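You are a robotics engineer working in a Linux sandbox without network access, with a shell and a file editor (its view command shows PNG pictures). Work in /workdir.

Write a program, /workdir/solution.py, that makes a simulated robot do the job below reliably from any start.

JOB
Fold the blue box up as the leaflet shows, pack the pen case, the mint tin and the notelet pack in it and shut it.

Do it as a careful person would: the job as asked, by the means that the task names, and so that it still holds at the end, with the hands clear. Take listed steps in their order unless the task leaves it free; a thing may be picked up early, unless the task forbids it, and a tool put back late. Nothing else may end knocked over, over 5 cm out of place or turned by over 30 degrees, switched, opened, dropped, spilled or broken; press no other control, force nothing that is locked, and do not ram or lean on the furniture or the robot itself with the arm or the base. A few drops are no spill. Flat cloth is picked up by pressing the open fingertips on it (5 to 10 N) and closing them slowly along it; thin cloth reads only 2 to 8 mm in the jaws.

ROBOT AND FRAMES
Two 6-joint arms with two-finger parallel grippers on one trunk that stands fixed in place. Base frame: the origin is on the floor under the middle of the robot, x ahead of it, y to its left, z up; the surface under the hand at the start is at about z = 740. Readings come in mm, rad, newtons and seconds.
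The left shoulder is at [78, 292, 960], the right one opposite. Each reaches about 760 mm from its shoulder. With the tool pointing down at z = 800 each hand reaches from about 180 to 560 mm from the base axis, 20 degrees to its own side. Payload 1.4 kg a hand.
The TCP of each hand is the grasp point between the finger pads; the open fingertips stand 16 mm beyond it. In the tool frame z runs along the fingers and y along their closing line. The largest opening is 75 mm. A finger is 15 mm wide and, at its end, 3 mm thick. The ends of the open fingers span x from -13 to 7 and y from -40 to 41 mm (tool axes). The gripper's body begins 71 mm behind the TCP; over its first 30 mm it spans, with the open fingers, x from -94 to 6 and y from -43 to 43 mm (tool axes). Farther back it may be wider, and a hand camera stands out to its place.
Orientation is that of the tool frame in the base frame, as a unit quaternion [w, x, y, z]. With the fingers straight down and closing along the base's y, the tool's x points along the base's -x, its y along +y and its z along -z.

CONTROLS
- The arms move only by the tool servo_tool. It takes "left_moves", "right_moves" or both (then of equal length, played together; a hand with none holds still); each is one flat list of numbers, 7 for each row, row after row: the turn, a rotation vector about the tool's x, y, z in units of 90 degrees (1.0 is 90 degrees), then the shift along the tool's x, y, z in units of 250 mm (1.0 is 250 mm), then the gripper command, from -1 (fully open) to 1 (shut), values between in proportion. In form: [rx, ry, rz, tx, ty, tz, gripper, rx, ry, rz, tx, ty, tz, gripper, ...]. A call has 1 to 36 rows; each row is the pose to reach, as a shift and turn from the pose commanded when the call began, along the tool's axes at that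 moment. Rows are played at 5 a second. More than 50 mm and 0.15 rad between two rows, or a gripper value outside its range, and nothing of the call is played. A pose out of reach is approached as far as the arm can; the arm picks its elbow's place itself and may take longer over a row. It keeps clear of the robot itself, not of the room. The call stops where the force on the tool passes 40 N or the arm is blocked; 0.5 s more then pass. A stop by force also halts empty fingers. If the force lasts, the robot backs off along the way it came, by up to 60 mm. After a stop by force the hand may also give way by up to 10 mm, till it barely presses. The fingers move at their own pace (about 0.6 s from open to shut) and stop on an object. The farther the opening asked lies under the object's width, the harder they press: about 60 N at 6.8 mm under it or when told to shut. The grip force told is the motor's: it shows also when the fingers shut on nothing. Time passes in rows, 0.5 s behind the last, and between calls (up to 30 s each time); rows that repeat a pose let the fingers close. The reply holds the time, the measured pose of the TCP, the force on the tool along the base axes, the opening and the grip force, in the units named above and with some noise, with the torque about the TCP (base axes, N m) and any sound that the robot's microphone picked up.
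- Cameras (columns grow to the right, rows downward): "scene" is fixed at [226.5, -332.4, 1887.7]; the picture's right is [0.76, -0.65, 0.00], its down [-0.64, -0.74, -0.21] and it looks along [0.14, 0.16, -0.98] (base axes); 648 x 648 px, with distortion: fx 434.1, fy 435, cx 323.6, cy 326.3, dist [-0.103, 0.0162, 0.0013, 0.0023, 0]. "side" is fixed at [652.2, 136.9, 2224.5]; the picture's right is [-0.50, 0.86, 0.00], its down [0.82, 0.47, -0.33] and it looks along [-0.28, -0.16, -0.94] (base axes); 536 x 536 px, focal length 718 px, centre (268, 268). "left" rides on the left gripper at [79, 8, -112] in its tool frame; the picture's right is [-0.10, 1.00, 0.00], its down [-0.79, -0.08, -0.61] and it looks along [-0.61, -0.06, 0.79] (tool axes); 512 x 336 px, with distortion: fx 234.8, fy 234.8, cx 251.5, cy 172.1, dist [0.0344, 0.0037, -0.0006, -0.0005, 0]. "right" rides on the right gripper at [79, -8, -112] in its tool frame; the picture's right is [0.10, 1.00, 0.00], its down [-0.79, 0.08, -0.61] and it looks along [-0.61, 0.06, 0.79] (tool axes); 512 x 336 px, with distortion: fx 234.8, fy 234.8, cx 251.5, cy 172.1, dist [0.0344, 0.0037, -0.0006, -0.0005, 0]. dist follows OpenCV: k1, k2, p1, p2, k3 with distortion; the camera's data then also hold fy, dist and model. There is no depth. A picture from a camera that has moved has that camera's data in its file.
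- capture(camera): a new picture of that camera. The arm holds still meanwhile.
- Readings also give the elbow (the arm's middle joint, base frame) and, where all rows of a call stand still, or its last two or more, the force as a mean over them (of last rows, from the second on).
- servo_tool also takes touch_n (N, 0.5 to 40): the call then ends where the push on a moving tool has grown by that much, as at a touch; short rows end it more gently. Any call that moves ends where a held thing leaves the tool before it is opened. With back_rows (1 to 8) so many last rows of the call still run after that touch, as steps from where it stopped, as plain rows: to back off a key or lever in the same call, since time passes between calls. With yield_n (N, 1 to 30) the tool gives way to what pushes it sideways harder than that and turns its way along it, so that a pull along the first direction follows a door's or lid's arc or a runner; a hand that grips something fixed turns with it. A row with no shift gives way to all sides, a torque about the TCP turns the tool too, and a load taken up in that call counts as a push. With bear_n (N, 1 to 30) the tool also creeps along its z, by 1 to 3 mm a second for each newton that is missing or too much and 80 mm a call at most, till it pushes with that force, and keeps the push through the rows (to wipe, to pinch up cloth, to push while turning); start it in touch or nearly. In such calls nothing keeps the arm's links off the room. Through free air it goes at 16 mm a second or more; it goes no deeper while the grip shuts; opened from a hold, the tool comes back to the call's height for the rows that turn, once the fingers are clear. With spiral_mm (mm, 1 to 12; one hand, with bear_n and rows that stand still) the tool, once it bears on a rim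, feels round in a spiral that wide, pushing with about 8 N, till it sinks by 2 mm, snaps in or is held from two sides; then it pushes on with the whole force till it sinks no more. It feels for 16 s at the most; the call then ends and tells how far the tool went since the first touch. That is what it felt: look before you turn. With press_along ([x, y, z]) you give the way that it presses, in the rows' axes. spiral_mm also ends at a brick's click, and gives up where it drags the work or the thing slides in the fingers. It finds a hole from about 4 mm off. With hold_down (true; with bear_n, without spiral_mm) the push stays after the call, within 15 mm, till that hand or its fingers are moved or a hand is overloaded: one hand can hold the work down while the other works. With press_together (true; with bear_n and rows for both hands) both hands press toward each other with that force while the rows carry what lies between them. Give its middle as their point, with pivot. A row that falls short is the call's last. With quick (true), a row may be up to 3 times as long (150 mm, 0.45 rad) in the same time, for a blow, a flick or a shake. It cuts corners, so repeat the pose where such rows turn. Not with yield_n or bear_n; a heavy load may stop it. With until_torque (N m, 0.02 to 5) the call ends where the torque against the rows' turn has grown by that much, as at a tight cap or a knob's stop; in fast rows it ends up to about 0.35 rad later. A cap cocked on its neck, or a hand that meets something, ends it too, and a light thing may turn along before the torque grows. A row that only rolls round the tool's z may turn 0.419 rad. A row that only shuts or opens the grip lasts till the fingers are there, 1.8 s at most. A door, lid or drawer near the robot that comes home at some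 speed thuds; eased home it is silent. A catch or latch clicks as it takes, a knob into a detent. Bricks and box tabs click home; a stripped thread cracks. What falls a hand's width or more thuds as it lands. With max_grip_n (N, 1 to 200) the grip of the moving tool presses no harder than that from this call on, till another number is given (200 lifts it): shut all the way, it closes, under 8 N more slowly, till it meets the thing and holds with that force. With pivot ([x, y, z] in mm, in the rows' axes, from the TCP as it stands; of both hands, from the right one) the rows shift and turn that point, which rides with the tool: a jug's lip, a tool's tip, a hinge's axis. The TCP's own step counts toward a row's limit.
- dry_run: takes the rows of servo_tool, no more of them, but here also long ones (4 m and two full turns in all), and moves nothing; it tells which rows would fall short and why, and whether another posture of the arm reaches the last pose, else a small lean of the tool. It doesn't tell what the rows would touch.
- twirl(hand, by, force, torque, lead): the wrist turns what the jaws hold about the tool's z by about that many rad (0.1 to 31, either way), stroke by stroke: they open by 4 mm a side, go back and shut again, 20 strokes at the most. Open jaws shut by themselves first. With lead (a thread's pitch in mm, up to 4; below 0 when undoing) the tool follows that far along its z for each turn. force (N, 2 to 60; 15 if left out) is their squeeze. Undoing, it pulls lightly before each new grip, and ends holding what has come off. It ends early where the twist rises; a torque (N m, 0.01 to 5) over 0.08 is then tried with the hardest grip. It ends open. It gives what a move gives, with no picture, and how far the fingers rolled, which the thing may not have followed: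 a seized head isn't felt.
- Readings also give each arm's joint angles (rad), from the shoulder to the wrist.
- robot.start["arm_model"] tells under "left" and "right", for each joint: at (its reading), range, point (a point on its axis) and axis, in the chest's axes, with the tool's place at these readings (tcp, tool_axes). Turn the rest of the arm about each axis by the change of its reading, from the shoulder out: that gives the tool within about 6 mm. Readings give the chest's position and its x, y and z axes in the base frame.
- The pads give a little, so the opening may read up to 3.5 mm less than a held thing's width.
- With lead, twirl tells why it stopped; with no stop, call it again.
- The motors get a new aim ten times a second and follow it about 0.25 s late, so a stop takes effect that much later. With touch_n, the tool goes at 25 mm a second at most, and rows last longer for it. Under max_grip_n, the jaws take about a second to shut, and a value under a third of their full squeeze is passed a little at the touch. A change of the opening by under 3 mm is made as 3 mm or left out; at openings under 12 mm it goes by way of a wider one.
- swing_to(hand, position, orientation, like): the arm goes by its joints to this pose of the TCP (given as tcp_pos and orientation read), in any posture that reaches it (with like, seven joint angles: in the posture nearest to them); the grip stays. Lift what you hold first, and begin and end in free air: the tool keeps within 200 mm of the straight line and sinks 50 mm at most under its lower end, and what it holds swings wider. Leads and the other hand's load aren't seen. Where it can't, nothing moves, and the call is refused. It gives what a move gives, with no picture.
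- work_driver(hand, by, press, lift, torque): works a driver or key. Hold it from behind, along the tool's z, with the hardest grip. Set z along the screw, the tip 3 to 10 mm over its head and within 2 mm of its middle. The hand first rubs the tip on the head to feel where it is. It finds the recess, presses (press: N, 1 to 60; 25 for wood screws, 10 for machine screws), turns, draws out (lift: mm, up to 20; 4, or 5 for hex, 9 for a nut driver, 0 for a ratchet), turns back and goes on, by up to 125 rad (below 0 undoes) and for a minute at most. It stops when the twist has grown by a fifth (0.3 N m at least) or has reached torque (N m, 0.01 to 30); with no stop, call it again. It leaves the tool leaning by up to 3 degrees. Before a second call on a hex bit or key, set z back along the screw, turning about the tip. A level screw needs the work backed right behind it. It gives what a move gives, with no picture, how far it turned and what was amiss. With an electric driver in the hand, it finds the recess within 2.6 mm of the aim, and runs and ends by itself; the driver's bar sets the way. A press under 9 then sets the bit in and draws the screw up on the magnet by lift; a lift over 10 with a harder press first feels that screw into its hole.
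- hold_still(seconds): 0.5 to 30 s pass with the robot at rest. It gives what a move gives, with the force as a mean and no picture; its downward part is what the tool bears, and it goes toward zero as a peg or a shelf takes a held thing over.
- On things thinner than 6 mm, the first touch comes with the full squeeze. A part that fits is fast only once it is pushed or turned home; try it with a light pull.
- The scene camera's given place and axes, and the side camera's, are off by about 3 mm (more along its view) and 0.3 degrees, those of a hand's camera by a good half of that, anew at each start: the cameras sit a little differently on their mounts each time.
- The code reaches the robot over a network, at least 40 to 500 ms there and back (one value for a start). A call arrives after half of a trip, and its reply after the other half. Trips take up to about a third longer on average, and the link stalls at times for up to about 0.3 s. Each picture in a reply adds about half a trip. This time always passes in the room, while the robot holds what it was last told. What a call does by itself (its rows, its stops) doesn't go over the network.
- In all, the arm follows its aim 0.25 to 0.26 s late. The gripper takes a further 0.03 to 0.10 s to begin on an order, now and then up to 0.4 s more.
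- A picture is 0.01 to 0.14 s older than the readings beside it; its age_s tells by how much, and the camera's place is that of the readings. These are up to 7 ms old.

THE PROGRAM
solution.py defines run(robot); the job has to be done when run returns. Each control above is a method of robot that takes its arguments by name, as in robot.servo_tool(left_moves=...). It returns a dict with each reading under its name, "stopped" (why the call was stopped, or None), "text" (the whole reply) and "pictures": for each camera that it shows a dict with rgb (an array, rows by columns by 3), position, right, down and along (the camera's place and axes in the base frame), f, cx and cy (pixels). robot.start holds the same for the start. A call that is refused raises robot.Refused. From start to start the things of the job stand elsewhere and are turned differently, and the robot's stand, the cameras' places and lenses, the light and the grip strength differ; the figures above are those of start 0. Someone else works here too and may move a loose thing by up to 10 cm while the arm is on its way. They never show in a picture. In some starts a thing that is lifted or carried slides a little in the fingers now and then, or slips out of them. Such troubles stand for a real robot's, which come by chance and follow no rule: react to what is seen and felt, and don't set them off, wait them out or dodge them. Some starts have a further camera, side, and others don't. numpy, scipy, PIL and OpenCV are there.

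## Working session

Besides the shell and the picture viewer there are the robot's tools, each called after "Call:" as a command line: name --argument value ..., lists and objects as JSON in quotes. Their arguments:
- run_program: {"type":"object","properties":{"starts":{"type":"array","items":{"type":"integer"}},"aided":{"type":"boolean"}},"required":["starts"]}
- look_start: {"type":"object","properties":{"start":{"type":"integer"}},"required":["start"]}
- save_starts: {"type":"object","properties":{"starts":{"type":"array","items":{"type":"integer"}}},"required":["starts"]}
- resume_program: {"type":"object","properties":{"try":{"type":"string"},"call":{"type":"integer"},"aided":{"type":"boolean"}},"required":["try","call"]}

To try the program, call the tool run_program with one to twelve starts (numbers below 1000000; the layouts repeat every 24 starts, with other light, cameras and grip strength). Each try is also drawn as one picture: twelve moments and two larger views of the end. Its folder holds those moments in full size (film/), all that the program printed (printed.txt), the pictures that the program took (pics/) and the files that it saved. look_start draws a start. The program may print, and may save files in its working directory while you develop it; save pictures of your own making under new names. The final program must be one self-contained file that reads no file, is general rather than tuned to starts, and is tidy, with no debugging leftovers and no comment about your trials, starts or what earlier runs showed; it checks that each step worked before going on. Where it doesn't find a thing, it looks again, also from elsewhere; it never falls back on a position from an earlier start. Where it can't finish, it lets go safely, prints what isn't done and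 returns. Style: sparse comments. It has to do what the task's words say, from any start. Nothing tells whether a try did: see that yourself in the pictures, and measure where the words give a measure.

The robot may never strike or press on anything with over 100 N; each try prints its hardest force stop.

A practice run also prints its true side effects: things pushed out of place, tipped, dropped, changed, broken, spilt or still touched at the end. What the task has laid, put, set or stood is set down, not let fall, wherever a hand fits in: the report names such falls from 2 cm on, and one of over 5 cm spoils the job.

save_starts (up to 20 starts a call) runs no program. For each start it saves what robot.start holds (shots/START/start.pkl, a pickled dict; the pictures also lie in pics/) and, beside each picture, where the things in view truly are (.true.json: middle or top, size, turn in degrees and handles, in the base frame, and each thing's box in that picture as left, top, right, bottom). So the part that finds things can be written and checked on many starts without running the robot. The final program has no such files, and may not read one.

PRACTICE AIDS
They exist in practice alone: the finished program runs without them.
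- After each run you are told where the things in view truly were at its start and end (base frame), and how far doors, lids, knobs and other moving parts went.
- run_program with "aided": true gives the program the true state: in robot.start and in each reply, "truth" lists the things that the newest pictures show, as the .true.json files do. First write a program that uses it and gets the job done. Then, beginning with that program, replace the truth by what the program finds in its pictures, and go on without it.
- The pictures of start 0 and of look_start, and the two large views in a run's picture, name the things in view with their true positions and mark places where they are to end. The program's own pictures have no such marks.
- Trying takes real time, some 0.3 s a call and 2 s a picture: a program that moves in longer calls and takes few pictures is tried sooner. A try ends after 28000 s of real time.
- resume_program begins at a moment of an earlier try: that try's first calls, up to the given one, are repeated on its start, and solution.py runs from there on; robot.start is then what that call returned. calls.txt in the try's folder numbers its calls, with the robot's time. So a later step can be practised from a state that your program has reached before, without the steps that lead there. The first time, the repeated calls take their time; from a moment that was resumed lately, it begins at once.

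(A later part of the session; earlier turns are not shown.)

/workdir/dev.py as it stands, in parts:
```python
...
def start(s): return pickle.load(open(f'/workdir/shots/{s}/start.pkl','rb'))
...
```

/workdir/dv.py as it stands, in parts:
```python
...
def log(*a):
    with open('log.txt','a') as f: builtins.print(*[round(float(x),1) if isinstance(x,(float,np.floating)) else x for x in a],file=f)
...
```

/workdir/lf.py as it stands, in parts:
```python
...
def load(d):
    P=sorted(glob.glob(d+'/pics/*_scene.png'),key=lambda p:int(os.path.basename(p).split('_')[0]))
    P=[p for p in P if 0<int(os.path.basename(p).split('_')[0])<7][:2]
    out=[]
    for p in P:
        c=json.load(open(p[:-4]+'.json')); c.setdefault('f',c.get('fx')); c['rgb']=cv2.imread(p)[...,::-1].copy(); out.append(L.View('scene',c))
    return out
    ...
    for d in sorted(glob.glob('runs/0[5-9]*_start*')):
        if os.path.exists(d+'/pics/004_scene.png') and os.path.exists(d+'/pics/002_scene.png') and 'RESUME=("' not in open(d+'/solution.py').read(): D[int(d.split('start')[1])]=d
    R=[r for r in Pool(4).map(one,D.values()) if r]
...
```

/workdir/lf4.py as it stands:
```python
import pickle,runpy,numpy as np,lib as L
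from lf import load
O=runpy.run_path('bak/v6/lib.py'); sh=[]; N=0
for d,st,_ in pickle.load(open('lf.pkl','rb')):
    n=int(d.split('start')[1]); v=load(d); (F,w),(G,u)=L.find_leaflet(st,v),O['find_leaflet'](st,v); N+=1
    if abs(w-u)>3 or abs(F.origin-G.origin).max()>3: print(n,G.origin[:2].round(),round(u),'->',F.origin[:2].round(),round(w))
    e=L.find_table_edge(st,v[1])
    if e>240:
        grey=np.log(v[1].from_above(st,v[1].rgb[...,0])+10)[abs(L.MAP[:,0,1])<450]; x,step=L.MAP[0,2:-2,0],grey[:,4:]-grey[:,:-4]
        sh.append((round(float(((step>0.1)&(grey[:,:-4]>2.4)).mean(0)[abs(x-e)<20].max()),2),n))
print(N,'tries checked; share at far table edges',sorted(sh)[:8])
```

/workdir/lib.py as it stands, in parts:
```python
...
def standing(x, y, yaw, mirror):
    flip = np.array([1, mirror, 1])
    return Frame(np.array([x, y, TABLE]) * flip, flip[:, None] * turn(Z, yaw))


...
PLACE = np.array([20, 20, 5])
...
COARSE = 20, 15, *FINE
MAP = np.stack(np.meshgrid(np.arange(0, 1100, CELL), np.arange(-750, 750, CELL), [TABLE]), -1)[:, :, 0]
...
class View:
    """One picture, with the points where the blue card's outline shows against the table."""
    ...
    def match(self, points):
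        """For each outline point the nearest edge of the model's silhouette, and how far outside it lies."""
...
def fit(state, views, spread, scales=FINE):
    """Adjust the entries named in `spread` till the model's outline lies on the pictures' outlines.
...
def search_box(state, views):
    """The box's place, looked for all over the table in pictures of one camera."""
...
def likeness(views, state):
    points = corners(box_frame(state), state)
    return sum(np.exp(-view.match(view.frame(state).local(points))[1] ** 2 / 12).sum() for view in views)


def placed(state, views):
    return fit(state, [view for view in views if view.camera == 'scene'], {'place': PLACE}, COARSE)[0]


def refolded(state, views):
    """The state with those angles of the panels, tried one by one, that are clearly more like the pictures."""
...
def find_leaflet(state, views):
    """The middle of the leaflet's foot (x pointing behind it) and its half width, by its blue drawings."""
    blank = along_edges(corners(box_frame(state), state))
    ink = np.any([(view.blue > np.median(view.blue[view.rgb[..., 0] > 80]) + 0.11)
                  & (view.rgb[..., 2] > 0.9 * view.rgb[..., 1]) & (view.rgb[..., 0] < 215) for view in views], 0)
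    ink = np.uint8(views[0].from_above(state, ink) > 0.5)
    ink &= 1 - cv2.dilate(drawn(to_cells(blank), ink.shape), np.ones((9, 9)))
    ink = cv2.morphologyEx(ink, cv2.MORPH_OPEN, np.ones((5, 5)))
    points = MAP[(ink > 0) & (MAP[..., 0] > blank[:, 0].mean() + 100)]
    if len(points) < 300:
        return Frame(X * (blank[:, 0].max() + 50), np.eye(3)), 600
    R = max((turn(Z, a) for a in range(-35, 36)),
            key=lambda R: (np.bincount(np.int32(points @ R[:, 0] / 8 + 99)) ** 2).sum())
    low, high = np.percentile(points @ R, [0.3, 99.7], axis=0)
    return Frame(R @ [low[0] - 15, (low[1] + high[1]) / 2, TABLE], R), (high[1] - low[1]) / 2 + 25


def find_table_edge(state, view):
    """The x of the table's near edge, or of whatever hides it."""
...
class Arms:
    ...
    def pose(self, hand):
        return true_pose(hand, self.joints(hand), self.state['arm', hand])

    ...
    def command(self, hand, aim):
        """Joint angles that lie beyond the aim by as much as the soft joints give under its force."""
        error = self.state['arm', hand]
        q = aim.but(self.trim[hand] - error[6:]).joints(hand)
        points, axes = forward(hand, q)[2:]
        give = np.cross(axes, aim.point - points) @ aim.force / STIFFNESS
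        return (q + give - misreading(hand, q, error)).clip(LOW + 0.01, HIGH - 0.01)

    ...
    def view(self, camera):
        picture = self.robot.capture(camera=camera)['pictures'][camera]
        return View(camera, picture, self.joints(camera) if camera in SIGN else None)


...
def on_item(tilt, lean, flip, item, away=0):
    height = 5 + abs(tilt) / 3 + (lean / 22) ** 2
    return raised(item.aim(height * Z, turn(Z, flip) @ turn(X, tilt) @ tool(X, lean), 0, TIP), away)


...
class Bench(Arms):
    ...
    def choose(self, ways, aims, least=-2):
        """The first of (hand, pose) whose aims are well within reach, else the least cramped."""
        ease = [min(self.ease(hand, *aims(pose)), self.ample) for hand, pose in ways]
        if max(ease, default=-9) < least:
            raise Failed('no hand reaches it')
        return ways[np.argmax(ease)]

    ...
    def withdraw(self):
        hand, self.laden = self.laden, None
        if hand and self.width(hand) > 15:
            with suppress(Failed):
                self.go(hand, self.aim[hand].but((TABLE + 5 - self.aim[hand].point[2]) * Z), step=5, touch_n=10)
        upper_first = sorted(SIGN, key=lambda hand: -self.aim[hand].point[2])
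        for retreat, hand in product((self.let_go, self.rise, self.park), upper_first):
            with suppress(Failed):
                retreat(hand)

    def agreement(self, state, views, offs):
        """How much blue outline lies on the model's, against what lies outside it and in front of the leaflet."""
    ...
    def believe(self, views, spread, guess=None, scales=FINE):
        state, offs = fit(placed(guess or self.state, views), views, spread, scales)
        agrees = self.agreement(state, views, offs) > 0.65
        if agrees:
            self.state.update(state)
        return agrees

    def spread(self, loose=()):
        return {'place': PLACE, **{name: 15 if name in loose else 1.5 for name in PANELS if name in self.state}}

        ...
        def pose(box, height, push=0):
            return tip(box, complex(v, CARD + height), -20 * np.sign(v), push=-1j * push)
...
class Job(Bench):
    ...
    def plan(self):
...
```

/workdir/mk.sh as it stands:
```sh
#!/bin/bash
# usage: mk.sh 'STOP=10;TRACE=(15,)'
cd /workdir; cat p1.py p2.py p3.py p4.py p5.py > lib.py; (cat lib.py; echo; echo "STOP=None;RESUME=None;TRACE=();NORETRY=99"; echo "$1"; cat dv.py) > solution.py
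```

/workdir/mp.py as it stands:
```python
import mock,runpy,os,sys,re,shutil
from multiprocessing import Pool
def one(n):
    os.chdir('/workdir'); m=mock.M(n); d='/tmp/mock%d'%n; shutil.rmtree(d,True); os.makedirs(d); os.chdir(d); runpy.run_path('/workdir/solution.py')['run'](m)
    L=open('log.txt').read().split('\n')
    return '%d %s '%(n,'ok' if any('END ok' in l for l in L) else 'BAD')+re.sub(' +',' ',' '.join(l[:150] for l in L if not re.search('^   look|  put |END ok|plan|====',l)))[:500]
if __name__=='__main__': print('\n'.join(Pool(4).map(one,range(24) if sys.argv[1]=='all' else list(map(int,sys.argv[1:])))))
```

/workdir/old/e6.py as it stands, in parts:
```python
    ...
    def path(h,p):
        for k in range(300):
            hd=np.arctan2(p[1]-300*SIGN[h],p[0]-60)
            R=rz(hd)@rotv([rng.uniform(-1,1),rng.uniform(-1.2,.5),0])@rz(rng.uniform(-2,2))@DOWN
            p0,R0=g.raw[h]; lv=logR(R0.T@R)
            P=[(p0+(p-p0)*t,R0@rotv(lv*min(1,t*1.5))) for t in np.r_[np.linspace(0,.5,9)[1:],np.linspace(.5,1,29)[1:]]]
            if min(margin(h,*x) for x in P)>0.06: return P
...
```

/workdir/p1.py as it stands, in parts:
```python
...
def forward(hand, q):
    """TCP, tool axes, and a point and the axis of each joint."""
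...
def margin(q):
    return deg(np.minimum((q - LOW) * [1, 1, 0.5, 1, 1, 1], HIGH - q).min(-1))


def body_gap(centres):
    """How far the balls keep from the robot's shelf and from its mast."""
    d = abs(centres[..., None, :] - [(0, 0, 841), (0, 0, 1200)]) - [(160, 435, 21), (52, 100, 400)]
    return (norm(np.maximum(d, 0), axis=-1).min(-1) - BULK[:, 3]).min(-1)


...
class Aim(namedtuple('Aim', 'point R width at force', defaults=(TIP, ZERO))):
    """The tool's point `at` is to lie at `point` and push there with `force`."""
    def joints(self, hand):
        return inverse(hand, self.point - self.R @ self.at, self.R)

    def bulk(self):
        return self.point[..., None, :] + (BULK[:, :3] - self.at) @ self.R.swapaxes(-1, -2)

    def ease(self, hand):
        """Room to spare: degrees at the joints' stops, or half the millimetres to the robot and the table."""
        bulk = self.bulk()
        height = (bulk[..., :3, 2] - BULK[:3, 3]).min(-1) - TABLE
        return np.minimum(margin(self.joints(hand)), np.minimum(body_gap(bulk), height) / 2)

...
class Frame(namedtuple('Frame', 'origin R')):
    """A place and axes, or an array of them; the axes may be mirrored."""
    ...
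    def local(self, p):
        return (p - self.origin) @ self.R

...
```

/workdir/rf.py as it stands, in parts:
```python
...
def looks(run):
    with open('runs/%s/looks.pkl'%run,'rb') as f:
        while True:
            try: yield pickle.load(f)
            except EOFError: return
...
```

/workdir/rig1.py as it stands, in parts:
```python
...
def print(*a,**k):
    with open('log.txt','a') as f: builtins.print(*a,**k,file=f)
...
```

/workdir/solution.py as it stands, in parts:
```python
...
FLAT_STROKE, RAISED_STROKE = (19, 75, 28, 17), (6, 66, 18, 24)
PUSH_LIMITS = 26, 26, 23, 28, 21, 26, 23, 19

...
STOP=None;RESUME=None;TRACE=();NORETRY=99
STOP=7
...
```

View /workdir/v/f164.png

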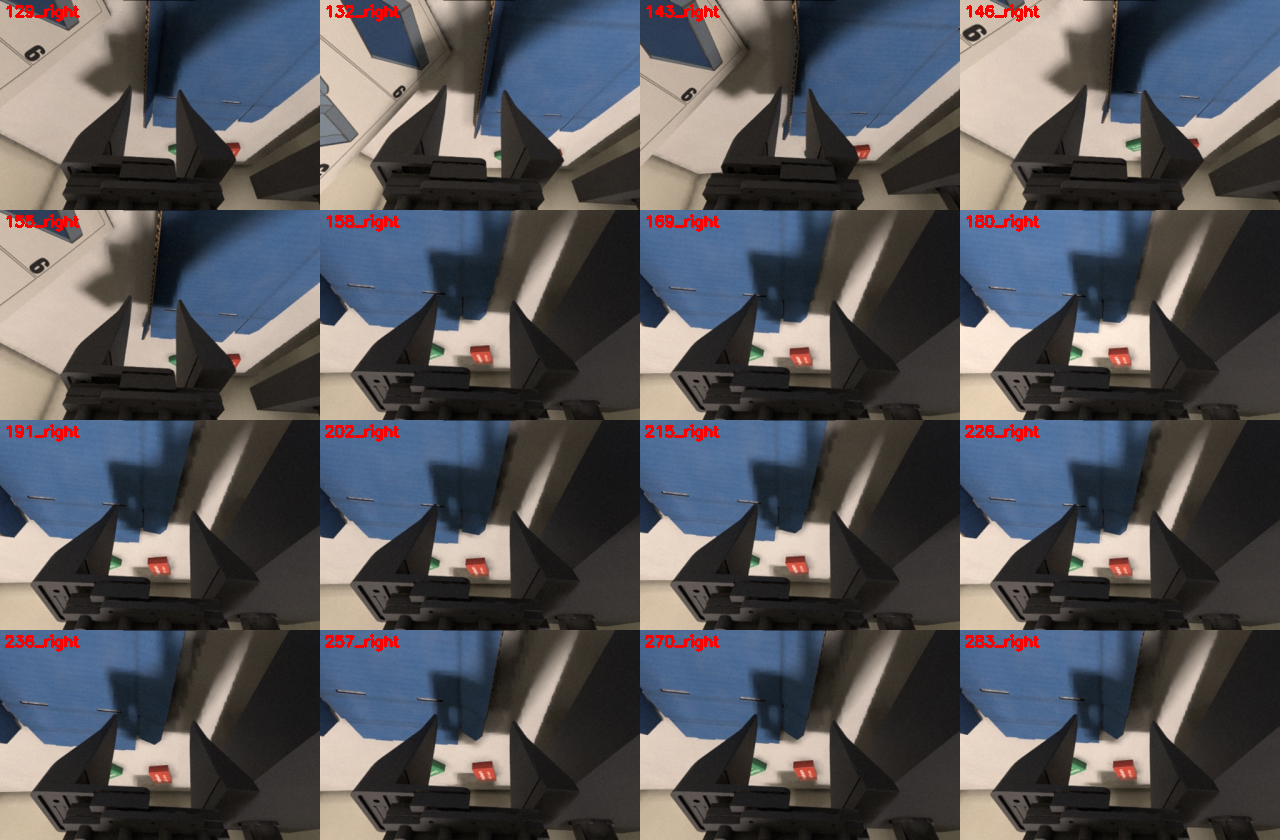

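```bash
cd /workdir && grep -n "^def \|^class \|    def " p1.py | tr '\n' ';' | cut -c1-1300; cat > rp.py <<'E'
"""Offline replay of a clean run's pictures; the camera mounts come from a dev run of the same start."""
import glob,os,json,pickle,numpy as np,cv2,lib as L
np.set_printoptions(precision=1,suppress=True,linewidth=200)
def records(d):
    with open(d+'/looks.pkl','rb') as f:
        while True:
            try: yield pickle.load(f)
            except EOFError: return
def mounts(dev):
    M={}
    for rec in records(dev):
        for n,c,p,j in rec[3]:
            if c in L.SIGN and c not in M:
                v=L.View(c,{**p,'rgb':cv2.imdecode(p['rgb'],1)},j); T=L.Frame(*L.forward(c,j)[:2]); M[c]=T.local(v.given.origin),T.R.T@v.given.R
        if len(M)==2: return M
def views(d,dev):
    M=mounts(dev); out={}
    for p in glob.glob(d+'/pics/*.png'):
        n,c=os.path.basename(p)[:-4].split('_'); n=int(n)
        if not n: continue
        q=json.load(open(p[:-4]+'.json')); q.setdefault('f',q.get('fx')); q['rgb']=cv2.imread(p)[...,::-1].copy(); v=L.View(c,q)
        if c in M:
            R=v.given.R@M[c][1].T; v.joints=L.Aim(v.given.origin-R@M[c][0],R,75,L.ZERO).joints(c)
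        out[n]=v
    return dict(sorted(out.items()))
def job(V):
    j=L.Job.__new__(L.Job); j.state={('arm',h):np.zeros(9) for h in L.SIGN}; j.state.update(mirror=1,place=np.array([400.,0,180])); j.ends=(-490,490); j.ample=10
    N=list(V); v=[V[N[0]],V[N[1]]]; g=L.placed({**j.state,'place':L.search_box(j.state,v)},v); j.leaflet,j.leaflet_width=L.find_leaflet(g,v); j.believe(v,j.spread(),g)
    x,y,yaw=j.state['place']
    if not 90<yaw%360<270: j.state.update(mirror=-1,place=np.array([x,-y,(180-yaw)%360]))
    j.front,j.back=('left','right')[::j.state['mirror']]; j.edge=L.find_table_edge(j.state,v[1])
    sp={'place':L.PLACE,('mount','scene'):np.array([3,3,6,.3,.3,.3])}
    for h in L.SIGN: sp['arm',h]=np.array([.5,.4,.5,3,1.5,3,14,5,2]); sp['mount',h]=np.array([1.3,1.3,1,.2,.2,.2])
    assert j.believe([V[n] for n in N[1:16]],sp,scales=L.COARSE)
    return j
E
cat > r164.py <<'E'
from rp import *
V=views('runs/074_start164','runs/075_start164'); j=job(V)
print('leaflet',j.leaflet.origin,j.leaflet_width,np.degrees(np.arctan2(j.leaflet.R[1,0],j.leaflet.R[0,0])),'edge',j.edge)
j.locate=lambda n: L.standing(342,-526,0,1); j.plan(); print('work',j.work)
k=('side',1); j.state.update({'place':np.array([368.,-5,171]),('side',-1):85,k:0,('ear',-1,1):-6,('ear',-1,-1):-6})
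def look(n):
    v=[V[n],V[n+1]]; before=j.state[k]; st,offs=L.fit(L.placed(j.state,v),v,j.spread([k])); a=j.agreement(st,v,offs)
    print(n,'from %.0f to %.0f'%(before,st[k]),st['place'],'agree %.2f'%a,[(int((abs(o)<4).sum()),int((o>=4).sum()),int((o<=-4).sum())) for o in offs])
    if a>.65: j.state.update(st)
for n in 158,169,180,191,202,215,226,236:
    look(n); j.state[k]=min(j.state[k]+5,40)
for n in 257,270,283:
    v=[V[n-4],V[n-2]]; g=L.refolded(j.state,v); print('  refolded %.0f'%g[k],j.believe(v,j.spread(),g),j.state['place']); look(n)
E
python3 r164.py
```

```text
19:class Failed(Exception):;23:def unit(v):;27:def rotation(vector):;31:def turn(axis, degrees):;35:def rotvec(R):;59:def forward(hand, q):;76:def misreading(hand, q, error):;82:def true_pose(hand, q, error):;88:def inverse(hand, p, R):;104:def stride(hand, qa, qb):;110:def margin(q):;114:def body_gap(centres):;120:def tool(camera_side, lean=0):;126:class Aim(namedtuple('Aim', 'point R width at force', defaults=(TIP, ZERO))):;129:    def joints(self, hand):;132:    def bulk(self):;135:    def ease(self, hand):;141:    def toward(self, other, t):;145:    def within_reach(self, hand):;153:    def but(self, shift=0, **changes):;157:class Frame(namedtuple('Frame', 'origin R')):;160:    def point(self, p):;163:    def local(self, p):;166:    def aim(self, p, R, width, at=PAD, force=ZERO):;170:    def child(self, p, R):;173:    def hinged(self, pivot, axis, degrees):;181:def stacked(frames):;
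leaflet [ 600.3 -368.   740. ] 301.2578230801114 14.999999999999998 edge 200.0
work [380   0 172]
158 from 0 to 3 [375.6   2.4 171.5] agree 0.96 [(103, 0, 17), (103, 97, 50)]
169 from 8 to 4 [372.7   3.4 171.8] agree 0.96 [(93, 0, 26), (111, 98, 47)]
180 from 9 to 4 [371.1   3.3 171.7] agree 0.96 [(87, 0, 22), (100, 97, 44)]
191 from 9 to 11 [368.6   3.8 171.9] agree 0.95 [(82, 0, 23), (86, 98, 45)]
202 from 16 to 10 [367.1   3.7 171.9] agree 0.95 [(77, 0, 26), (74, 98, 39)]
215 from 15 to 11 [371.7   1.1 171.1] agree 0.95 [(77, 0, 22), (78, 99, 36)]
226 from 16 to 11 [369.9   2.3 171.4] agree 0.95 [(80, 0, 26), (81, 98, 42)]
236 from 16 to 22 [374.6  -0.9 171. ] agree 0.94 [(77, 0, 21), (61, 99, 40)]
  refolded 27 True [374.   -3.6 171.1]
257 from 27 to 39 [429.2 -10.4 166.5] agree 0.34 [(31, 30, 29), (10, 134, 23)]
  refolded 27 True [374.2  -3.6 171.1]
270 from 27 to 42 [397.9  -6.4 165.4] agree 0.62 [(36, 27, 32), (28, 103, 35)]
  refolded 27 True [374.3  -3.8 171. ]
283 from 28 to 38 [374.5  -1.3 171. ] agree 0.92 [(82, 1, 11), (36, 93, 34)]
```

```bash
cd /workdir
sed -n '53,57p;110,152p' p1.py; cat > g154.py <<'E'
from rp import *
rec=list(records('runs/075_start154')); st=[r[1] for r in rec if r[0]>60][0]
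j=L.Job.__new__(L.Job); j.state=st; j.ends=(-570,570); j.leaflet,j.leaflet_width=L.Frame(np.array([574,-110,740.]),np.eye(3)),250; j.trim={h:L.ZERO for h in L.SIGN}
print('arm',st['arm','left'])
for p in (186,64.6,14),(197.8,73.4,17.4):
    it=L.standing(*p,1); out=[]
    for g,h,f in L.product(L.GRASPS,L.SIGN,(0,180)):
        a=L.on_item(*g,f,it); e=j.ease(h,a,L.on_item(*g,f,it,70))
        if e>4: q=a.joints(h); print(p[0],g,h,f,'ease %.1f joint %.1f cmd %.1f body %.1f'%(e,L.margin(q),L.margin(j.command(h,a)),L.body_gap(a.bulk())),np.degrees(q).round())
E
python3 g154.py; ls runs/075_start154/pics | grep png | sort -n | awk -F_ '$1>78 && $1<92' | tr '\n' ' '
python3 - <<'E'
import glob,re,collections
C=collections.Counter()
for f in glob.glob('/workdir/runs/06[45]_start*/log.txt'):
    Ls=open(f).read().split('\n'); k=0; last=''
    for l in Ls:
        if 'look' in l: k=0
        if '!!' in l and 'force' in l: C[(last,k)]+=1
        m=re.match(r'\s+\d+ (\w+) [lr] at',l)
        if m: last=m[1]; k+=last=='hook'
print(C)
E
```

```text
# Balls (x, y, z, radius in the tool frame) that enclose camera, wrist and gripper.
BULK = np.array([(81, 0, -116, 26), (-44, 0, -166, 48), (-44, 0, -120, 46), (-60, 0, -36, 25), (0, 0, 0, 20)]
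                + [(x, y, -85, 22) for x in (-90, 0) for y in (-43, 43)])
WRIST_MOTOR = 22 * np.eye(len(BULK))[1]

def margin(q):
    return deg(np.minimum((q - LOW) * [1, 1, 0.5, 1, 1, 1], HIGH - q).min(-1))


def body_gap(centres):
    """How far the balls keep from the robot's shelf and from its mast."""
    d = abs(centres[..., None, :] - [(0, 0, 841), (0, 0, 1200)]) - [(160, 435, 21), (52, 100, 400)]
    return (norm(np.maximum(d, 0), axis=-1).min(-1) - BULK[:, 3]).min(-1)


def tool(camera_side, lean=0):
    """Fingers down, the camera toward `camera_side`, the wrist leaning to that side."""
    x = unit(camera_side)
    return np.array([x, np.cross(-Z, x), -Z]).T @ turn(Y, -lean)


class Aim(namedtuple('Aim', 'point R width at force', defaults=(TIP, ZERO))):
    """The tool's point `at` is to lie at `point` and push there with `force`."""

    def joints(self, hand):
        return inverse(hand, self.point - self.R @ self.at, self.R)

    def bulk(self):
        return self.point[..., None, :] + (BULK[:, :3] - self.at) @ self.R.swapaxes(-1, -2)

    def ease(self, hand):
        """Room to spare: degrees at the joints' stops, or half the millimetres to the robot and the table."""
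        bulk = self.bulk()
        height = (bulk[..., :3, 2] - BULK[:3, 3]).min(-1) - TABLE
        return np.minimum(margin(self.joints(hand)), np.minimum(body_gap(bulk), height) / 2)

    def toward(self, other, t):
        mixed = [a + (b - a) * t for a, b in zip(self, other)]
        return Aim(*mixed)._replace(R=self.R @ rotation(rotvec(self.R.T @ other.R) * t))

    def within_reach(self, hand):
        aim = self
        for _ in range(12):
            q = aim.joints(hand)
            _, R, points, _ = forward(hand, q.clip(LOW + 0.05, HIGH - 0.05))
            aim = aim.but((points[0] - points[1]) / 2) if q[2] < LOW[2] + 0.2 else aim.but(R=R)
        return aim

arm [ 0.1 -0.1 -0.   1.   0.6  1.7  3.1  2.7  5. ]
186 (0, -30) left 180 ease 9.7 joint 43.4 cmd 43.5 body 19.4 [ 39.  42. 115.  42.  66.  49.]
186 (12, -30) left 180 ease 8.4 joint 47.7 cmd 47.8 body 16.7 [ 36.  38. 123.  31.  60.  43.]
186 (-12, -30) left 180 ease 12.0 joint 33.6 cmd 35.4 body 24.1 [ 42.  47. 105.  54.  72.  55.]
186 (-12, -30) right 180 ease 4.3 joint 21.8 cmd 23.4 body 24.1 [55. 62. 72. 63. 62. 34.]
197.8 (0, -30) left 180 ease 13.1 joint 43.7 cmd 43.8 body 26.1 [ 36.  42. 115.  42.  66.  49.]
197.8 (12, -30) left 180 ease 10.5 joint 48.0 cmd 48.1 body 21.0 [ 33.  38. 124.  31.  60.  43.]
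197.8 (-12, -30) left 180 ease 16.6 joint 33.9 cmd 35.9 body 33.3 [ 39.  47. 106.  54.  72.  55.]
082_right.png 086_left.png 088_left.png 091_side.png Counter({('hook', 2): 15, ('hook', 5): 1, ('hook', 1): 1, ('raise_front', 0): 1})
```

```bash
cd /workdir && python3 - <<'E'
def sub(f,old,new):
    s=open(f).read(); assert s.count(old)==1,(f,old); open(f,'w').write(s.replace(old,new))
sub('p2.py',"""    return fit(state, [view for view in views if view.camera == 'scene'], {'place': PLACE}, COARSE)[0]
""","""    overviews = [view for view in views if view.camera == 'scene']
    return max(fit(state, overviews, {'place': PLACE}, COARSE)[0], state, key=partial(likeness, overviews))
""")
sub('p2.py',"""    ink = cv2.morphologyEx(ink, cv2.MORPH_OPEN, np.ones((5, 5)))
    points = MAP[(ink > 0) & (MAP[..., 0] > blank[:, 0].mean() + 100)]
""","""    ink = cv2.morphologyEx(ink, cv2.MORPH_OPEN, np.ones((5, 5))) & (MAP[..., 0] > blank[:, 0].mean() + 100)
    groups = cv2.connectedComponents(cv2.dilate(ink, np.ones((37, 37))))[1][ink > 0]
    points = MAP[ink > 0][groups == np.bincount(groups, minlength=1).argmax()]
""")
sub('p3.py',"height = 5 + abs(tilt) / 3 + (lean / 22) ** 2\n","height = 5 + abs(tilt) / 3 + (lean / 22) ** 2 + 2.5 * (lean < -20)\n")
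sub('p4.py',"""        with suppress(Failed):
            return self.choose(grasps, lambda pose: [pose(item), pose(item, 70)], least=5)
""","""        level = [(hand, pose) for hand, pose in grasps if not pose.args[0]]
        for ways, least in (level, self.ample - 2), (grasps, 5):
            with suppress(Failed):
                return self.choose(ways, lambda pose: [pose(item), pose(item, 70)], least)
""")
E
./mk.sh ''; awk 'length>120' lib.py
python3 r164.py | cut -c1-70 | sed -n '1,2p;10,20p'
sed -i 's#bak/v6#bak/v7#' lf4.py; OMP_NUM_THREADS=1 python3 lf.py >/tmp/lf.txt; python3 lf4.py | cut -c1-110
python3 - <<'E'
import glob,re,collections
S=collections.Counter()
for f in glob.glob('/workdir/runs/06[345]_start*/log.txt'):
    for blk in re.split(r'\nSTEP ',open(f).read()):
        if not re.match(r'(5|6|11) ',blk): continue
        seq=''.join('F' if re.search(r'!!.*force',a) else 'o' for a in re.split(r'   look',blk) if ' hook ' in a)
        S[seq]+=1
print('hook attempts per edge (F = force stop):',dict(S.most_common()))
E
```

```text
leaflet [ 600.3 -368.   740. ] 301.2578230801114 14.999999999999998 ed
work [380   0 172]
236 from 16 to 22 [374.7  -0.9 171. ] agree 0.94 [(77, 0, 21), (61, 99
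  refolded 27 True [373.9  -3.6 171.1]
257 from 27 to 38 [374.5  -1.4 171.1] agree 0.93 [(77, 0, 13), (35, 94
  refolded 38 True [374.   -3.6 171.1]
270 from 38 to 39 [374.9  -1.8 171. ] agree 0.93 [(83, 0, 12), (36, 94
  refolded 39 True [374.   -3.9 171.1]
283 from 39 to 39 [374.5  -1.3 171.1] agree 0.93 [(83, 0, 11), (36, 93
164 [ 567. -243.] 430 -> [ 600. -368.] 301
102 tries checked; share at far table edges [(0.43, 132), (0.43, 156), (0.44, 39), (0.44, 108), (0.45, 16), (0
hook attempts per edge (F = force stop): {'ooo': 18, 'o': 16, 'oooo': 13, 'oo': 6, 'ooooo': 3, 'oFoo': 2, 'ooFo': 2, 'FFooooooooooooooooooooooooFoo': 1, 'ooooooooooooooooFooo': 1, 'oFo': 1, 'oFoooo': 1, 'Foooo': 1, 'FFooo': 1, 'FFFFFFooo': 1, 'FFFFooo': 1, 'FFFFoFoo': 1, 'oFFFFo': 1, 'FFFoooFFo': 1, 'Fooo': 1}
```

```bash
cd /workdir && for r in 063 064 065; do grep -h "^PUSH_LIMITS" $(ls -d runs/${r}_start* | head -1)/solution.py || echo "$r: no limits"; done; python3 - <<'E'
import glob,re
for f in sorted(glob.glob('/workdir/runs/06[45]_start*/log.txt')):
    if 'PUSH_LIMITS' not in open(f.replace('log.txt','solution.py')).read(): continue
    for blk in re.split(r'\nSTEP ',open(f).read()):
        if not re.match(r'(5|6|11) ',blk) or not re.search(r'!!.*force',blk): continue
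        out=[]
        for a in re.split(r'   look',blk):
            F=re.findall(r'hook [lr] at .*F \[\s*-?\d+\s+-?\d+\s+(-?\d+)\] w ([\d.]+)',a)
            if not F: continue
            out.append(F[1][0]+'>STOP' if re.search(r'!!.*force',a) else '%s>%s(w%.0f)'%(F[1][0],F[2][0],float(F[2][1])))
        print(f.split('/')[-2],blk[:2],*out[:10])
E
```

```text
PUSH_LIMITS = 26, 26, 23, 28, 21, 26, 23, 19
PUSH_LIMITS = 26, 26, 23, 28, 21, 26, 23, 19
PUSH_LIMITS = 26, 26, 23, 28, 21, 26, 23, 19
065_start48 5  26>26(w63) 19>STOP 18>20(w46)
065_start49 5  31>STOP 29>STOP 29>STOP 29>30(w65) 24>23(w46) 21>20(w47) 24>STOP 21>STOP 21>21(w47)
065_start50 5  27>STOP 29>STOP 31>STOP 29>STOP 28>STOP 27>STOP 28>27(w66) 20>20(w47) 22>21(w39)
065_start52 5  28>STOP 28>26(w67) 29>26(w65) 19>20(w47) 17>20(w44)
065_start56 6  28>STOP 28>STOP 28>25(w66) 20>19(w49) 19>19(w46)
065_start57 5  30>28(w61) -1>STOP 29>26(w57) 29>28(w61) 25>22(w43) 24>19(w28)
065_start67 6  30>28(w63) 20>20(w47) 21>STOP 22>22(w44)
```

```bash
cd /workdir && ./mk.sh '' && wc -l lib.py && diff lib.py bak/v7/lib.py; OMP_NUM_THREADS=1 timeout 560 python3 mp.py all 2>&1 | tail -30
```

```text
1504 lib.py
428,429c428
<     overviews = [view for view in views if view.camera == 'scene']
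<     return max(fit(state, overviews, {'place': PLACE}, COARSE)[0], state, key=partial(likeness, overviews))
---
>     return fit(state, [view for view in views if view.camera == 'scene'], {'place': PLACE}, COARSE)[0]
470,472c469,470
<     ink = cv2.morphologyEx(ink, cv2.MORPH_OPEN, np.ones((5, 5))) & (MAP[..., 0] > blank[:, 0].mean() + 100)
<     groups = cv2.connectedComponents(cv2.dilate(ink, np.ones((37, 37))))[1][ink > 0]
<     points = MAP[ink > 0][groups == np.bincount(groups, minlength=1).argmax()]
---
>     ink = cv2.morphologyEx(ink, cv2.MORPH_OPEN, np.ones((5, 5)))
>     points = MAP[(ink > 0) & (MAP[..., 0] > blank[:, 0].mean() + 100)]
706c704
<     height = 5 + abs(tilt) / 3 + (lean / 22) ** 2 + 2.5 * (lean < -20)
---
>     height = 5 + abs(tilt) / 3 + (lean / 22) ** 2
972,975c970,971
<         level = [(hand, pose) for hand, pose in grasps if not pose.args[0]]
<         for ways, least in (level, self.ample - 2), (grasps, 5):
<             with suppress(Failed):
<                 return self.choose(ways, lambda pose: [pose(item), pose(item, 70)], least)
---
>         with suppress(Failed):
>             return self.choose(grasps, lambda pose: [pose(item), pose(item, 70)], least=5)
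0 BAD CRASH 3 s.last=s.items[name]; return Job.pick(s,name,*a) ~~~~~~~~^^^^^^^^^^^ File "/workdir/solution.py", line 997, in pick hand, pose, item = self.reach_for(name, goal) ~~~~~~~~~~~~~~^^^^^^^^^^^^ File "/workdir/solution.py", line 984, in reach_for hand, pose = self.way_to(name, item, goal) ~~~~~~~~~~~^^^^^^^^^^^^^^^^^^ File "/workdir/solution.py", line 975, in way_to return self.choose(ways, lambda pose: [pose(item), pose(item, 70)], least) ~~~~~~~~~~~^^^^^^^^^^^^^^^^^^^^^^^^^^^^^^^^^^^^^^^^^^^
1 BAD  LOW 0 ['survey', 'find_box', 'park'] -27.6 4.5 left CRASH 3 s.last=s.items[name]; return Job.pick(s,name,*a) ~~~~~~~~^^^^^^^^^^^ File "/workdir/solution.py", line 997, in pick hand, pose, item = self.reach_for(name, goal) ~~~~~~~~~~~~~~^^^^^^^^^^^^ File "/workdir/solution.py", line 984, in reach_for hand, pose = self.way_to(name, item, goal) ~~~~~~~~~~~^^^^^^^^^^^^^^^^^^ File "/workdir/solution.py", line 975, in way_to return self.choose(ways, lambda pose: [pose(item), pose(item, 70)], least) ~
2 BAD CRASH 2 s.last=s.items[name]; return Job.pick(s,name,*a) ~~~~~~~~^^^^^^^^^^^ File "/workdir/solution.py", line 997, in pick hand, pose, item = self.reach_for(name, goal) ~~~~~~~~~~~~~~^^^^^^^^^^^^ File "/workdir/solution.py", line 984, in reach_for hand, pose = self.way_to(name, item, goal) ~~~~~~~~~~~^^^^^^^^^^^^^^^^^^ File "/workdir/solution.py", line 975, in way_to return self.choose(ways, lambda pose: [pose(item), pose(item, 70)], least) ~~~~~~~~~~~^^^^^^^^^^^^^^^^^^^^^^^^^^^^^^^^^^^^^^^^^^^
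3 BAD CRASH 3 s.last=s.items[name]; return Job.pick(s,name,*a) ~~~~~~~~^^^^^^^^^^^ File "/workdir/solution.py", line 997, in pick hand, pose, item = self.reach_for(name, goal) ~~~~~~~~~~~~~~^^^^^^^^^^^^ File "/workdir/solution.py", line 984, in reach_for hand, pose = self.way_to(name, item, goal) ~~~~~~~~~~~^^^^^^^^^^^^^^^^^^ File "/workdir/solution.py", line 975, in way_to return self.choose(ways, lambda pose: [pose(item), pose(item, 70)], least) ~~~~~~~~~~~^^^^^^^^^^^^^^^^^^^^^^^^^^^^^^^^^^^^^^^^^^^
4 BAD CRASH 4 s.last=s.items[name]; return Job.pick(s,name,*a) ~~~~~~~~^^^^^^^^^^^ File "/workdir/solution.py", line 997, in pick hand, pose, item = self.reach_for(name, goal) ~~~~~~~~~~~~~~^^^^^^^^^^^^ File "/workdir/solution.py", line 984, in reach_for hand, pose = self.way_to(name, item, goal) ~~~~~~~~~~~^^^^^^^^^^^^^^^^^^ File "/workdir/solution.py", line 975, in way_to return self.choose(ways, lambda pose: [pose(item), pose(item, 70)], least) ~~~~~~~~~~~^^^^^^^^^^^^^^^^^^^^^^^^^^^^^^^^^^^^^^^^^^^
5 BAD CRASH 2 s.last=s.items[name]; return Job.pick(s,name,*a) ~~~~~~~~^^^^^^^^^^^ File "/workdir/solution.py", line 997, in pick hand, pose, item = self.reach_for(name, goal) ~~~~~~~~~~~~~~^^^^^^^^^^^^ File "/workdir/solution.py", line 984, in reach_for hand, pose = self.way_to(name, item, goal) ~~~~~~~~~~~^^^^^^^^^^^^^^^^^^ File "/workdir/solution.py", line 975, in way_to return self.choose(ways, lambda pose: [pose(item), pose(item, 70)], least) ~~~~~~~~~~~^^^^^^^^^^^^^^^^^^^^^^^^^^^^^^^^^^^^^^^^^^^
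6 BAD CRASH 3 s.last=s.items[name]; return Job.pick(s,name,*a) ~~~~~~~~^^^^^^^^^^^ File "/workdir/solution.py", line 997, in pick hand, pose, item = self.reach_for(name, goal) ~~~~~~~~~~~~~~^^^^^^^^^^^^ File "/workdir/solution.py", line 984, in reach_for hand, pose = self.way_to(name, item, goal) ~~~~~~~~~~~^^^^^^^^^^^^^^^^^^ File "/workdir/solution.py", line 975, in way_to return self.choose(ways, lambda pose: [pose(item), pose(item, 70)], least) ~~~~~~~~~~~^^^^^^^^^^^^^^^^^^^^^^^^^^^^^^^^^^^^^^^^^^^
7 BAD CRASH 4 s.last=s.items[name]; return Job.pick(s,name,*a) ~~~~~~~~^^^^^^^^^^^ File "/workdir/solution.py", line 997, in pick hand, pose, item = self.reach_for(name, goal) ~~~~~~~~~~~~~~^^^^^^^^^^^^ File "/workdir/solution.py", line 984, in reach_for hand, pose = self.way_to(name, item, goal) ~~~~~~~~~~~^^^^^^^^^^^^^^^^^^ File "/workdir/solution.py", line 975, in way_to return self.choose(ways, lambda pose: [pose(item), pose(item, 70)], least) ~~~~~~~~~~~^^^^^^^^^^^^^^^^^^^^^^^^^^^^^^^^^^^^^^^^^^^
8 BAD CRASH 3 s.last=s.items[name]; return Job.pick(s,name,*a) ~~~~~~~~^^^^^^^^^^^ File "/workdir/solution.py", line 997, in pick hand, pose, item = self.reach_for(name, goal) ~~~~~~~~~~~~~~^^^^^^^^^^^^ File "/workdir/solution.py", line 984, in reach_for hand, pose = self.way_to(name, item, goal) ~~~~~~~~~~~^^^^^^^^^^^^^^^^^^ File "/workdir/solution.py", line 975, in way_to return self.choose(ways, lambda pose: [pose(item), pose(item, 70)], least) ~~~~~~~~~~~^^^^^^^^^^^^^^^^^^^^^^^^^^^^^^^^^^^^^^^^^^^
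9 BAD CRASH 3 s.last=s.items[name]; return Job.pick(s,name,*a) ~~~~~~~~^^^^^^^^^^^ File "/workdir/solution.py", line 997, in pick hand, pose, item = self.reach_for(name, goal) ~~~~~~~~~~~~~~^^^^^^^^^^^^ File "/workdir/solution.py", line 984, in reach_for hand, pose = self.way_to(name, item, goal) ~~~~~~~~~~~^^^^^^^^^^^^^^^^^^ File "/workdir/solution.py", line 975, in way_to return self.choose(ways, lambda pose: [pose(item), pose(item, 70)], least) ~~~~~~~~~~~^^^^^^^^^^^^^^^^^^^^^^^^^^^^^^^^^^^^^^^^^^^
10 BAD CRASH 2 s.last=s.items[name]; return Job.pick(s,name,*a) ~~~~~~~~^^^^^^^^^^^ File "/workdir/solution.py", line 997, in pick hand, pose, item = self.reach_for(name, goal) ~~~~~~~~~~~~~~^^^^^^^^^^^^ File "/workdir/solution.py", line 984, in reach_for hand, pose = self.way_to(name, item, goal) ~~~~~~~~~~~^^^^^^^^^^^^^^^^^^ File "/workdir/solution.py", line 975, in way_to return self.choose(ways, lambda pose: [pose(item), pose(item, 70)], least) ~~~~~~~~~~~^^^^^^^^^^^^^^^^^^^^^^^^^^^^^^^^^^^^^^^^^^^
11 BAD CRASH 3 s.last=s.items[name]; return Job.pick(s,name,*a) ~~~~~~~~^^^^^^^^^^^ File "/workdir/solution.py", line 997, in pick hand, pose, item = self.reach_for(name, goal) ~~~~~~~~~~~~~~^^^^^^^^^^^^ File "/workdir/solution.py", line 984, in reach_for hand, pose = self.way_to(name, item, goal) ~~~~~~~~~~~^^^^^^^^^^^^^^^^^^ File "/workdir/solution.py", line 975, in way_to return self.choose(ways, lambda pose: [pose(item), pose(item, 70)], least) ~~~~~~~~~~~^^^^^^^^^^^^^^^^^^^^^^^^^^^^^^^^^^^^^^^^^^^
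12 BAD CRASH 2 s.last=s.items[name]; return Job.pick(s,name,*a) ~~~~~~~~^^^^^^^^^^^ File "/workdir/solution.py", line 997, in pick hand, pose, item = self.reach_for(name, goal) ~~~~~~~~~~~~~~^^^^^^^^^^^^ File "/workdir/solution.py", line 984, in reach_for hand, pose = self.way_to(name, item, goal) ~~~~~~~~~~~^^^^^^^^^^^^^^^^^^ File "/workdir/solution.py", line 975, in way_to return self.choose(ways, lambda pose: [pose(item), pose(item, 70)], least) ~~~~~~~~~~~^^^^^^^^^^^^^^^^^^^^^^^^^^^^^^^^^^^^^^^^^^^
13 BAD CRASH 3 s.last=s.items[name]; return Job.pick(s,name,*a) ~~~~~~~~^^^^^^^^^^^ File "/workdir/solution.py", line 997, in pick hand, pose, item = self.reach_for(name, goal) ~~~~~~~~~~~~~~^^^^^^^^^^^^ File "/workdir/solution.py", line 984, in reach_for hand, pose = self.way_to(name, item, goal) ~~~~~~~~~~~^^^^^^^^^^^^^^^^^^ File "/workdir/solution.py", line 975, in way_to return self.choose(ways, lambda pose: [pose(item), pose(item, 70)], least) ~~~~~~~~~~~^^^^^^^^^^^^^^^^^^^^^^^^^^^^^^^^^^^^^^^^^^^
14 BAD CRASH 3 s.last=s.items[name]; return Job.pick(s,name,*a) ~~~~~~~~^^^^^^^^^^^ File "/workdir/solution.py", line 997, in pick hand, pose, item = self.reach_for(name, goal) ~~~~~~~~~~~~~~^^^^^^^^^^^^ File "/workdir/solution.py", line 984, in reach_for hand, pose = self.way_to(name, item, goal) ~~~~~~~~~~~^^^^^^^^^^^^^^^^^^ File "/workdir/solution.py", line 975, in way_to return self.choose(ways, lambda pose: [pose(item), pose(item, 70)], least) ~~~~~~~~~~~^^^^^^^^^^^^^^^^^^^^^^^^^^^^^^^^^^^^^^^^^^^
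15 BAD CRASH 2 s.last=s.items[name]; return Job.pick(s,name,*a) ~~~~~~~~^^^^^^^^^^^ File "/workdir/solution.py", line 997, in pick hand, pose, item = self.reach_for(name, goal) ~~~~~~~~~~~~~~^^^^^^^^^^^^ File "/workdir/solution.py", line 984, in reach_for hand, pose = self.way_to(name, item, goal) ~~~~~~~~~~~^^^^^^^^^^^^^^^^^^ File "/workdir/solution.py", line 975, in way_to return self.choose(ways, lambda pose: [pose(item), pose(item, 70)], least) ~~~~~~~~~~~^^^^^^^^^^^^^^^^^^^^^^^^^^^^^^^^^^^^^^^^^^^
16 BAD  LOW 0 ['survey', 'find_box', 'park'] -1.8 18.4 left CRASH 3 s.last=s.items[name]; return Job.pick(s,name,*a) ~~~~~~~~^^^^^^^^^^^ File "/workdir/solution.py", line 997, in pick hand, pose, item = self.reach_for(name, goal) ~~~~~~~~~~~~~~^^^^^^^^^^^^ File "/workdir/solution.py", line 984, in reach_for hand, pose = self.way_to(name, item, goal) ~~~~~~~~~~~^^^^^^^^^^^^^^^^^^ File "/workdir/solution.py", line 975, in way_to return self.choose(ways, lambda pose: [pose(item), pose(item, 70)], least) ~
17 BAD CRASH 2 s.last=s.items[name]; return Job.pick(s,name,*a) ~~~~~~~~^^^^^^^^^^^ File "/workdir/solution.py", line 997, in pick hand, pose, item = self.reach_for(name, goal) ~~~~~~~~~~~~~~^^^^^^^^^^^^ File "/workdir/solution.py", line 984, in reach_for hand, pose = self.way_to(name, item, goal) ~~~~~~~~~~~^^^^^^^^^^^^^^^^^^ File "/workdir/solution.py", line 975, in way_to return self.choose(ways, lambda pose: [pose(item), pose(item, 70)], least) ~~~~~~~~~~~^^^^^^^^^^^^^^^^^^^^^^^^^^^^^^^^^^^^^^^^^^^
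18 BAD CRASH 3 s.last=s.items[name]; return Job.pick(s,name,*a) ~~~~~~~~^^^^^^^^^^^ File "/workdir/solution.py", line 997, in pick hand, pose, item = self.reach_for(name, goal) ~~~~~~~~~~~~~~^^^^^^^^^^^^ File "/workdir/solution.py", line 984, in reach_for hand, pose = self.way_to(name, item, goal) ~~~~~~~~~~~^^^^^^^^^^^^^^^^^^ File "/workdir/solution.py", line 975, in way_to return self.choose(ways, lambda pose: [pose(item), pose(item, 70)], least) ~~~~~~~~~~~^^^^^^^^^^^^^^^^^^^^^^^^^^^^^^^^^^^^^^^^^^^
19 BAD CRASH 3 s.last=s.items[name]; return Job.pick(s,name,*a) ~~~~~~~~^^^^^^^^^^^ File "/workdir/solution.py", line 997, in pick hand, pose, item = self.reach_for(name, goal) ~~~~~~~~~~~~~~^^^^^^^^^^^^ File "/workdir/solution.py", line 984, in reach_for hand, pose = self.way_to(name, item, goal) ~~~~~~~~~~~^^^^^^^^^^^^^^^^^^ File "/workdir/solution.py", line 975, in way_to return self.choose(ways, lambda pose: [pose(item), pose(item, 70)], least) ~~~~~~~~~~~^^^^^^^^^^^^^^^^^^^^^^^^^^^^^^^^^^^^^^^^^^^
20 BAD CRASH 3 s.last=s.items[name]; return Job.pick(s,name,*a) ~~~~~~~~^^^^^^^^^^^ File "/workdir/solution.py", line 997, in pick hand, pose, item = self.reach_for(name, goal) ~~~~~~~~~~~~~~^^^^^^^^^^^^ File "/workdir/solution.py", line 984, in reach_for hand, pose = self.way_to(name, item, goal) ~~~~~~~~~~~^^^^^^^^^^^^^^^^^^ File "/workdir/solution.py", line 975, in way_to return self.choose(ways, lambda pose: [pose(item), pose(item, 70)], least) ~~~~~~~~~~~^^^^^^^^^^^^^^^^^^^^^^^^^^^^^^^^^^^^^^^^^^^
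21 BAD CRASH 2 s.last=s.items[name]; return Job.pick(s,name,*a) ~~~~~~~~^^^^^^^^^^^ File "/workdir/solution.py", line 997, in pick hand, pose, item = self.reach_for(name, goal) ~~~~~~~~~~~~~~^^^^^^^^^^^^ File "/workdir/solution.py", line 984, in reach_for hand, pose = self.way_to(name, item, goal) ~~~~~~~~~~~^^^^^^^^^^^^^^^^^^ File "/workdir/solution.py", line 975, in way_to return self.choose(ways, lambda pose: [pose(item), pose(item, 70)], least) ~~~~~~~~~~~^^^^^^^^^^^^^^^^^^^^^^^^^^^^^^^^^^^^^^^^^^^
22 BAD CRASH 2 s.last=s.items[name]; return Job.pick(s,name,*a) ~~~~~~~~^^^^^^^^^^^ File "/workdir/solution.py", line 997, in pick hand, pose, item = self.reach_for(name, goal) ~~~~~~~~~~~~~~^^^^^^^^^^^^ File "/workdir/solution.py", line 984, in reach_for hand, pose = self.way_to(name, item, goal) ~~~~~~~~~~~^^^^^^^^^^^^^^^^^^ File "/workdir/solution.py", line 975, in way_to return self.choose(ways, lambda pose: [pose(item), pose(item, 70)], least) ~~~~~~~~~~~^^^^^^^^^^^^^^^^^^^^^^^^^^^^^^^^^^^^^^^^^^^
23 BAD CRASH 3 s.last=s.items[name]; return Job.pick(s,name,*a) ~~~~~~~~^^^^^^^^^^^ File "/workdir/solution.py", line 997, in pick hand, pose, item = self.reach_for(name, goal) ~~~~~~~~~~~~~~^^^^^^^^^^^^ File "/workdir/solution.py", line 984, in reach_for hand, pose = self.way_to(name, item, goal) ~~~~~~~~~~~^^^^^^^^^^^^^^^^^^ File "/workdir/solution.py", line 975, in way_to return self.choose(ways, lambda pose: [pose(item), pose(item, 70)], least) ~~~~~~~~~~~^^^^^^^^^^^^^^^^^^^^^^^^^^^^^^^^^^^^^^^^^^^
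```

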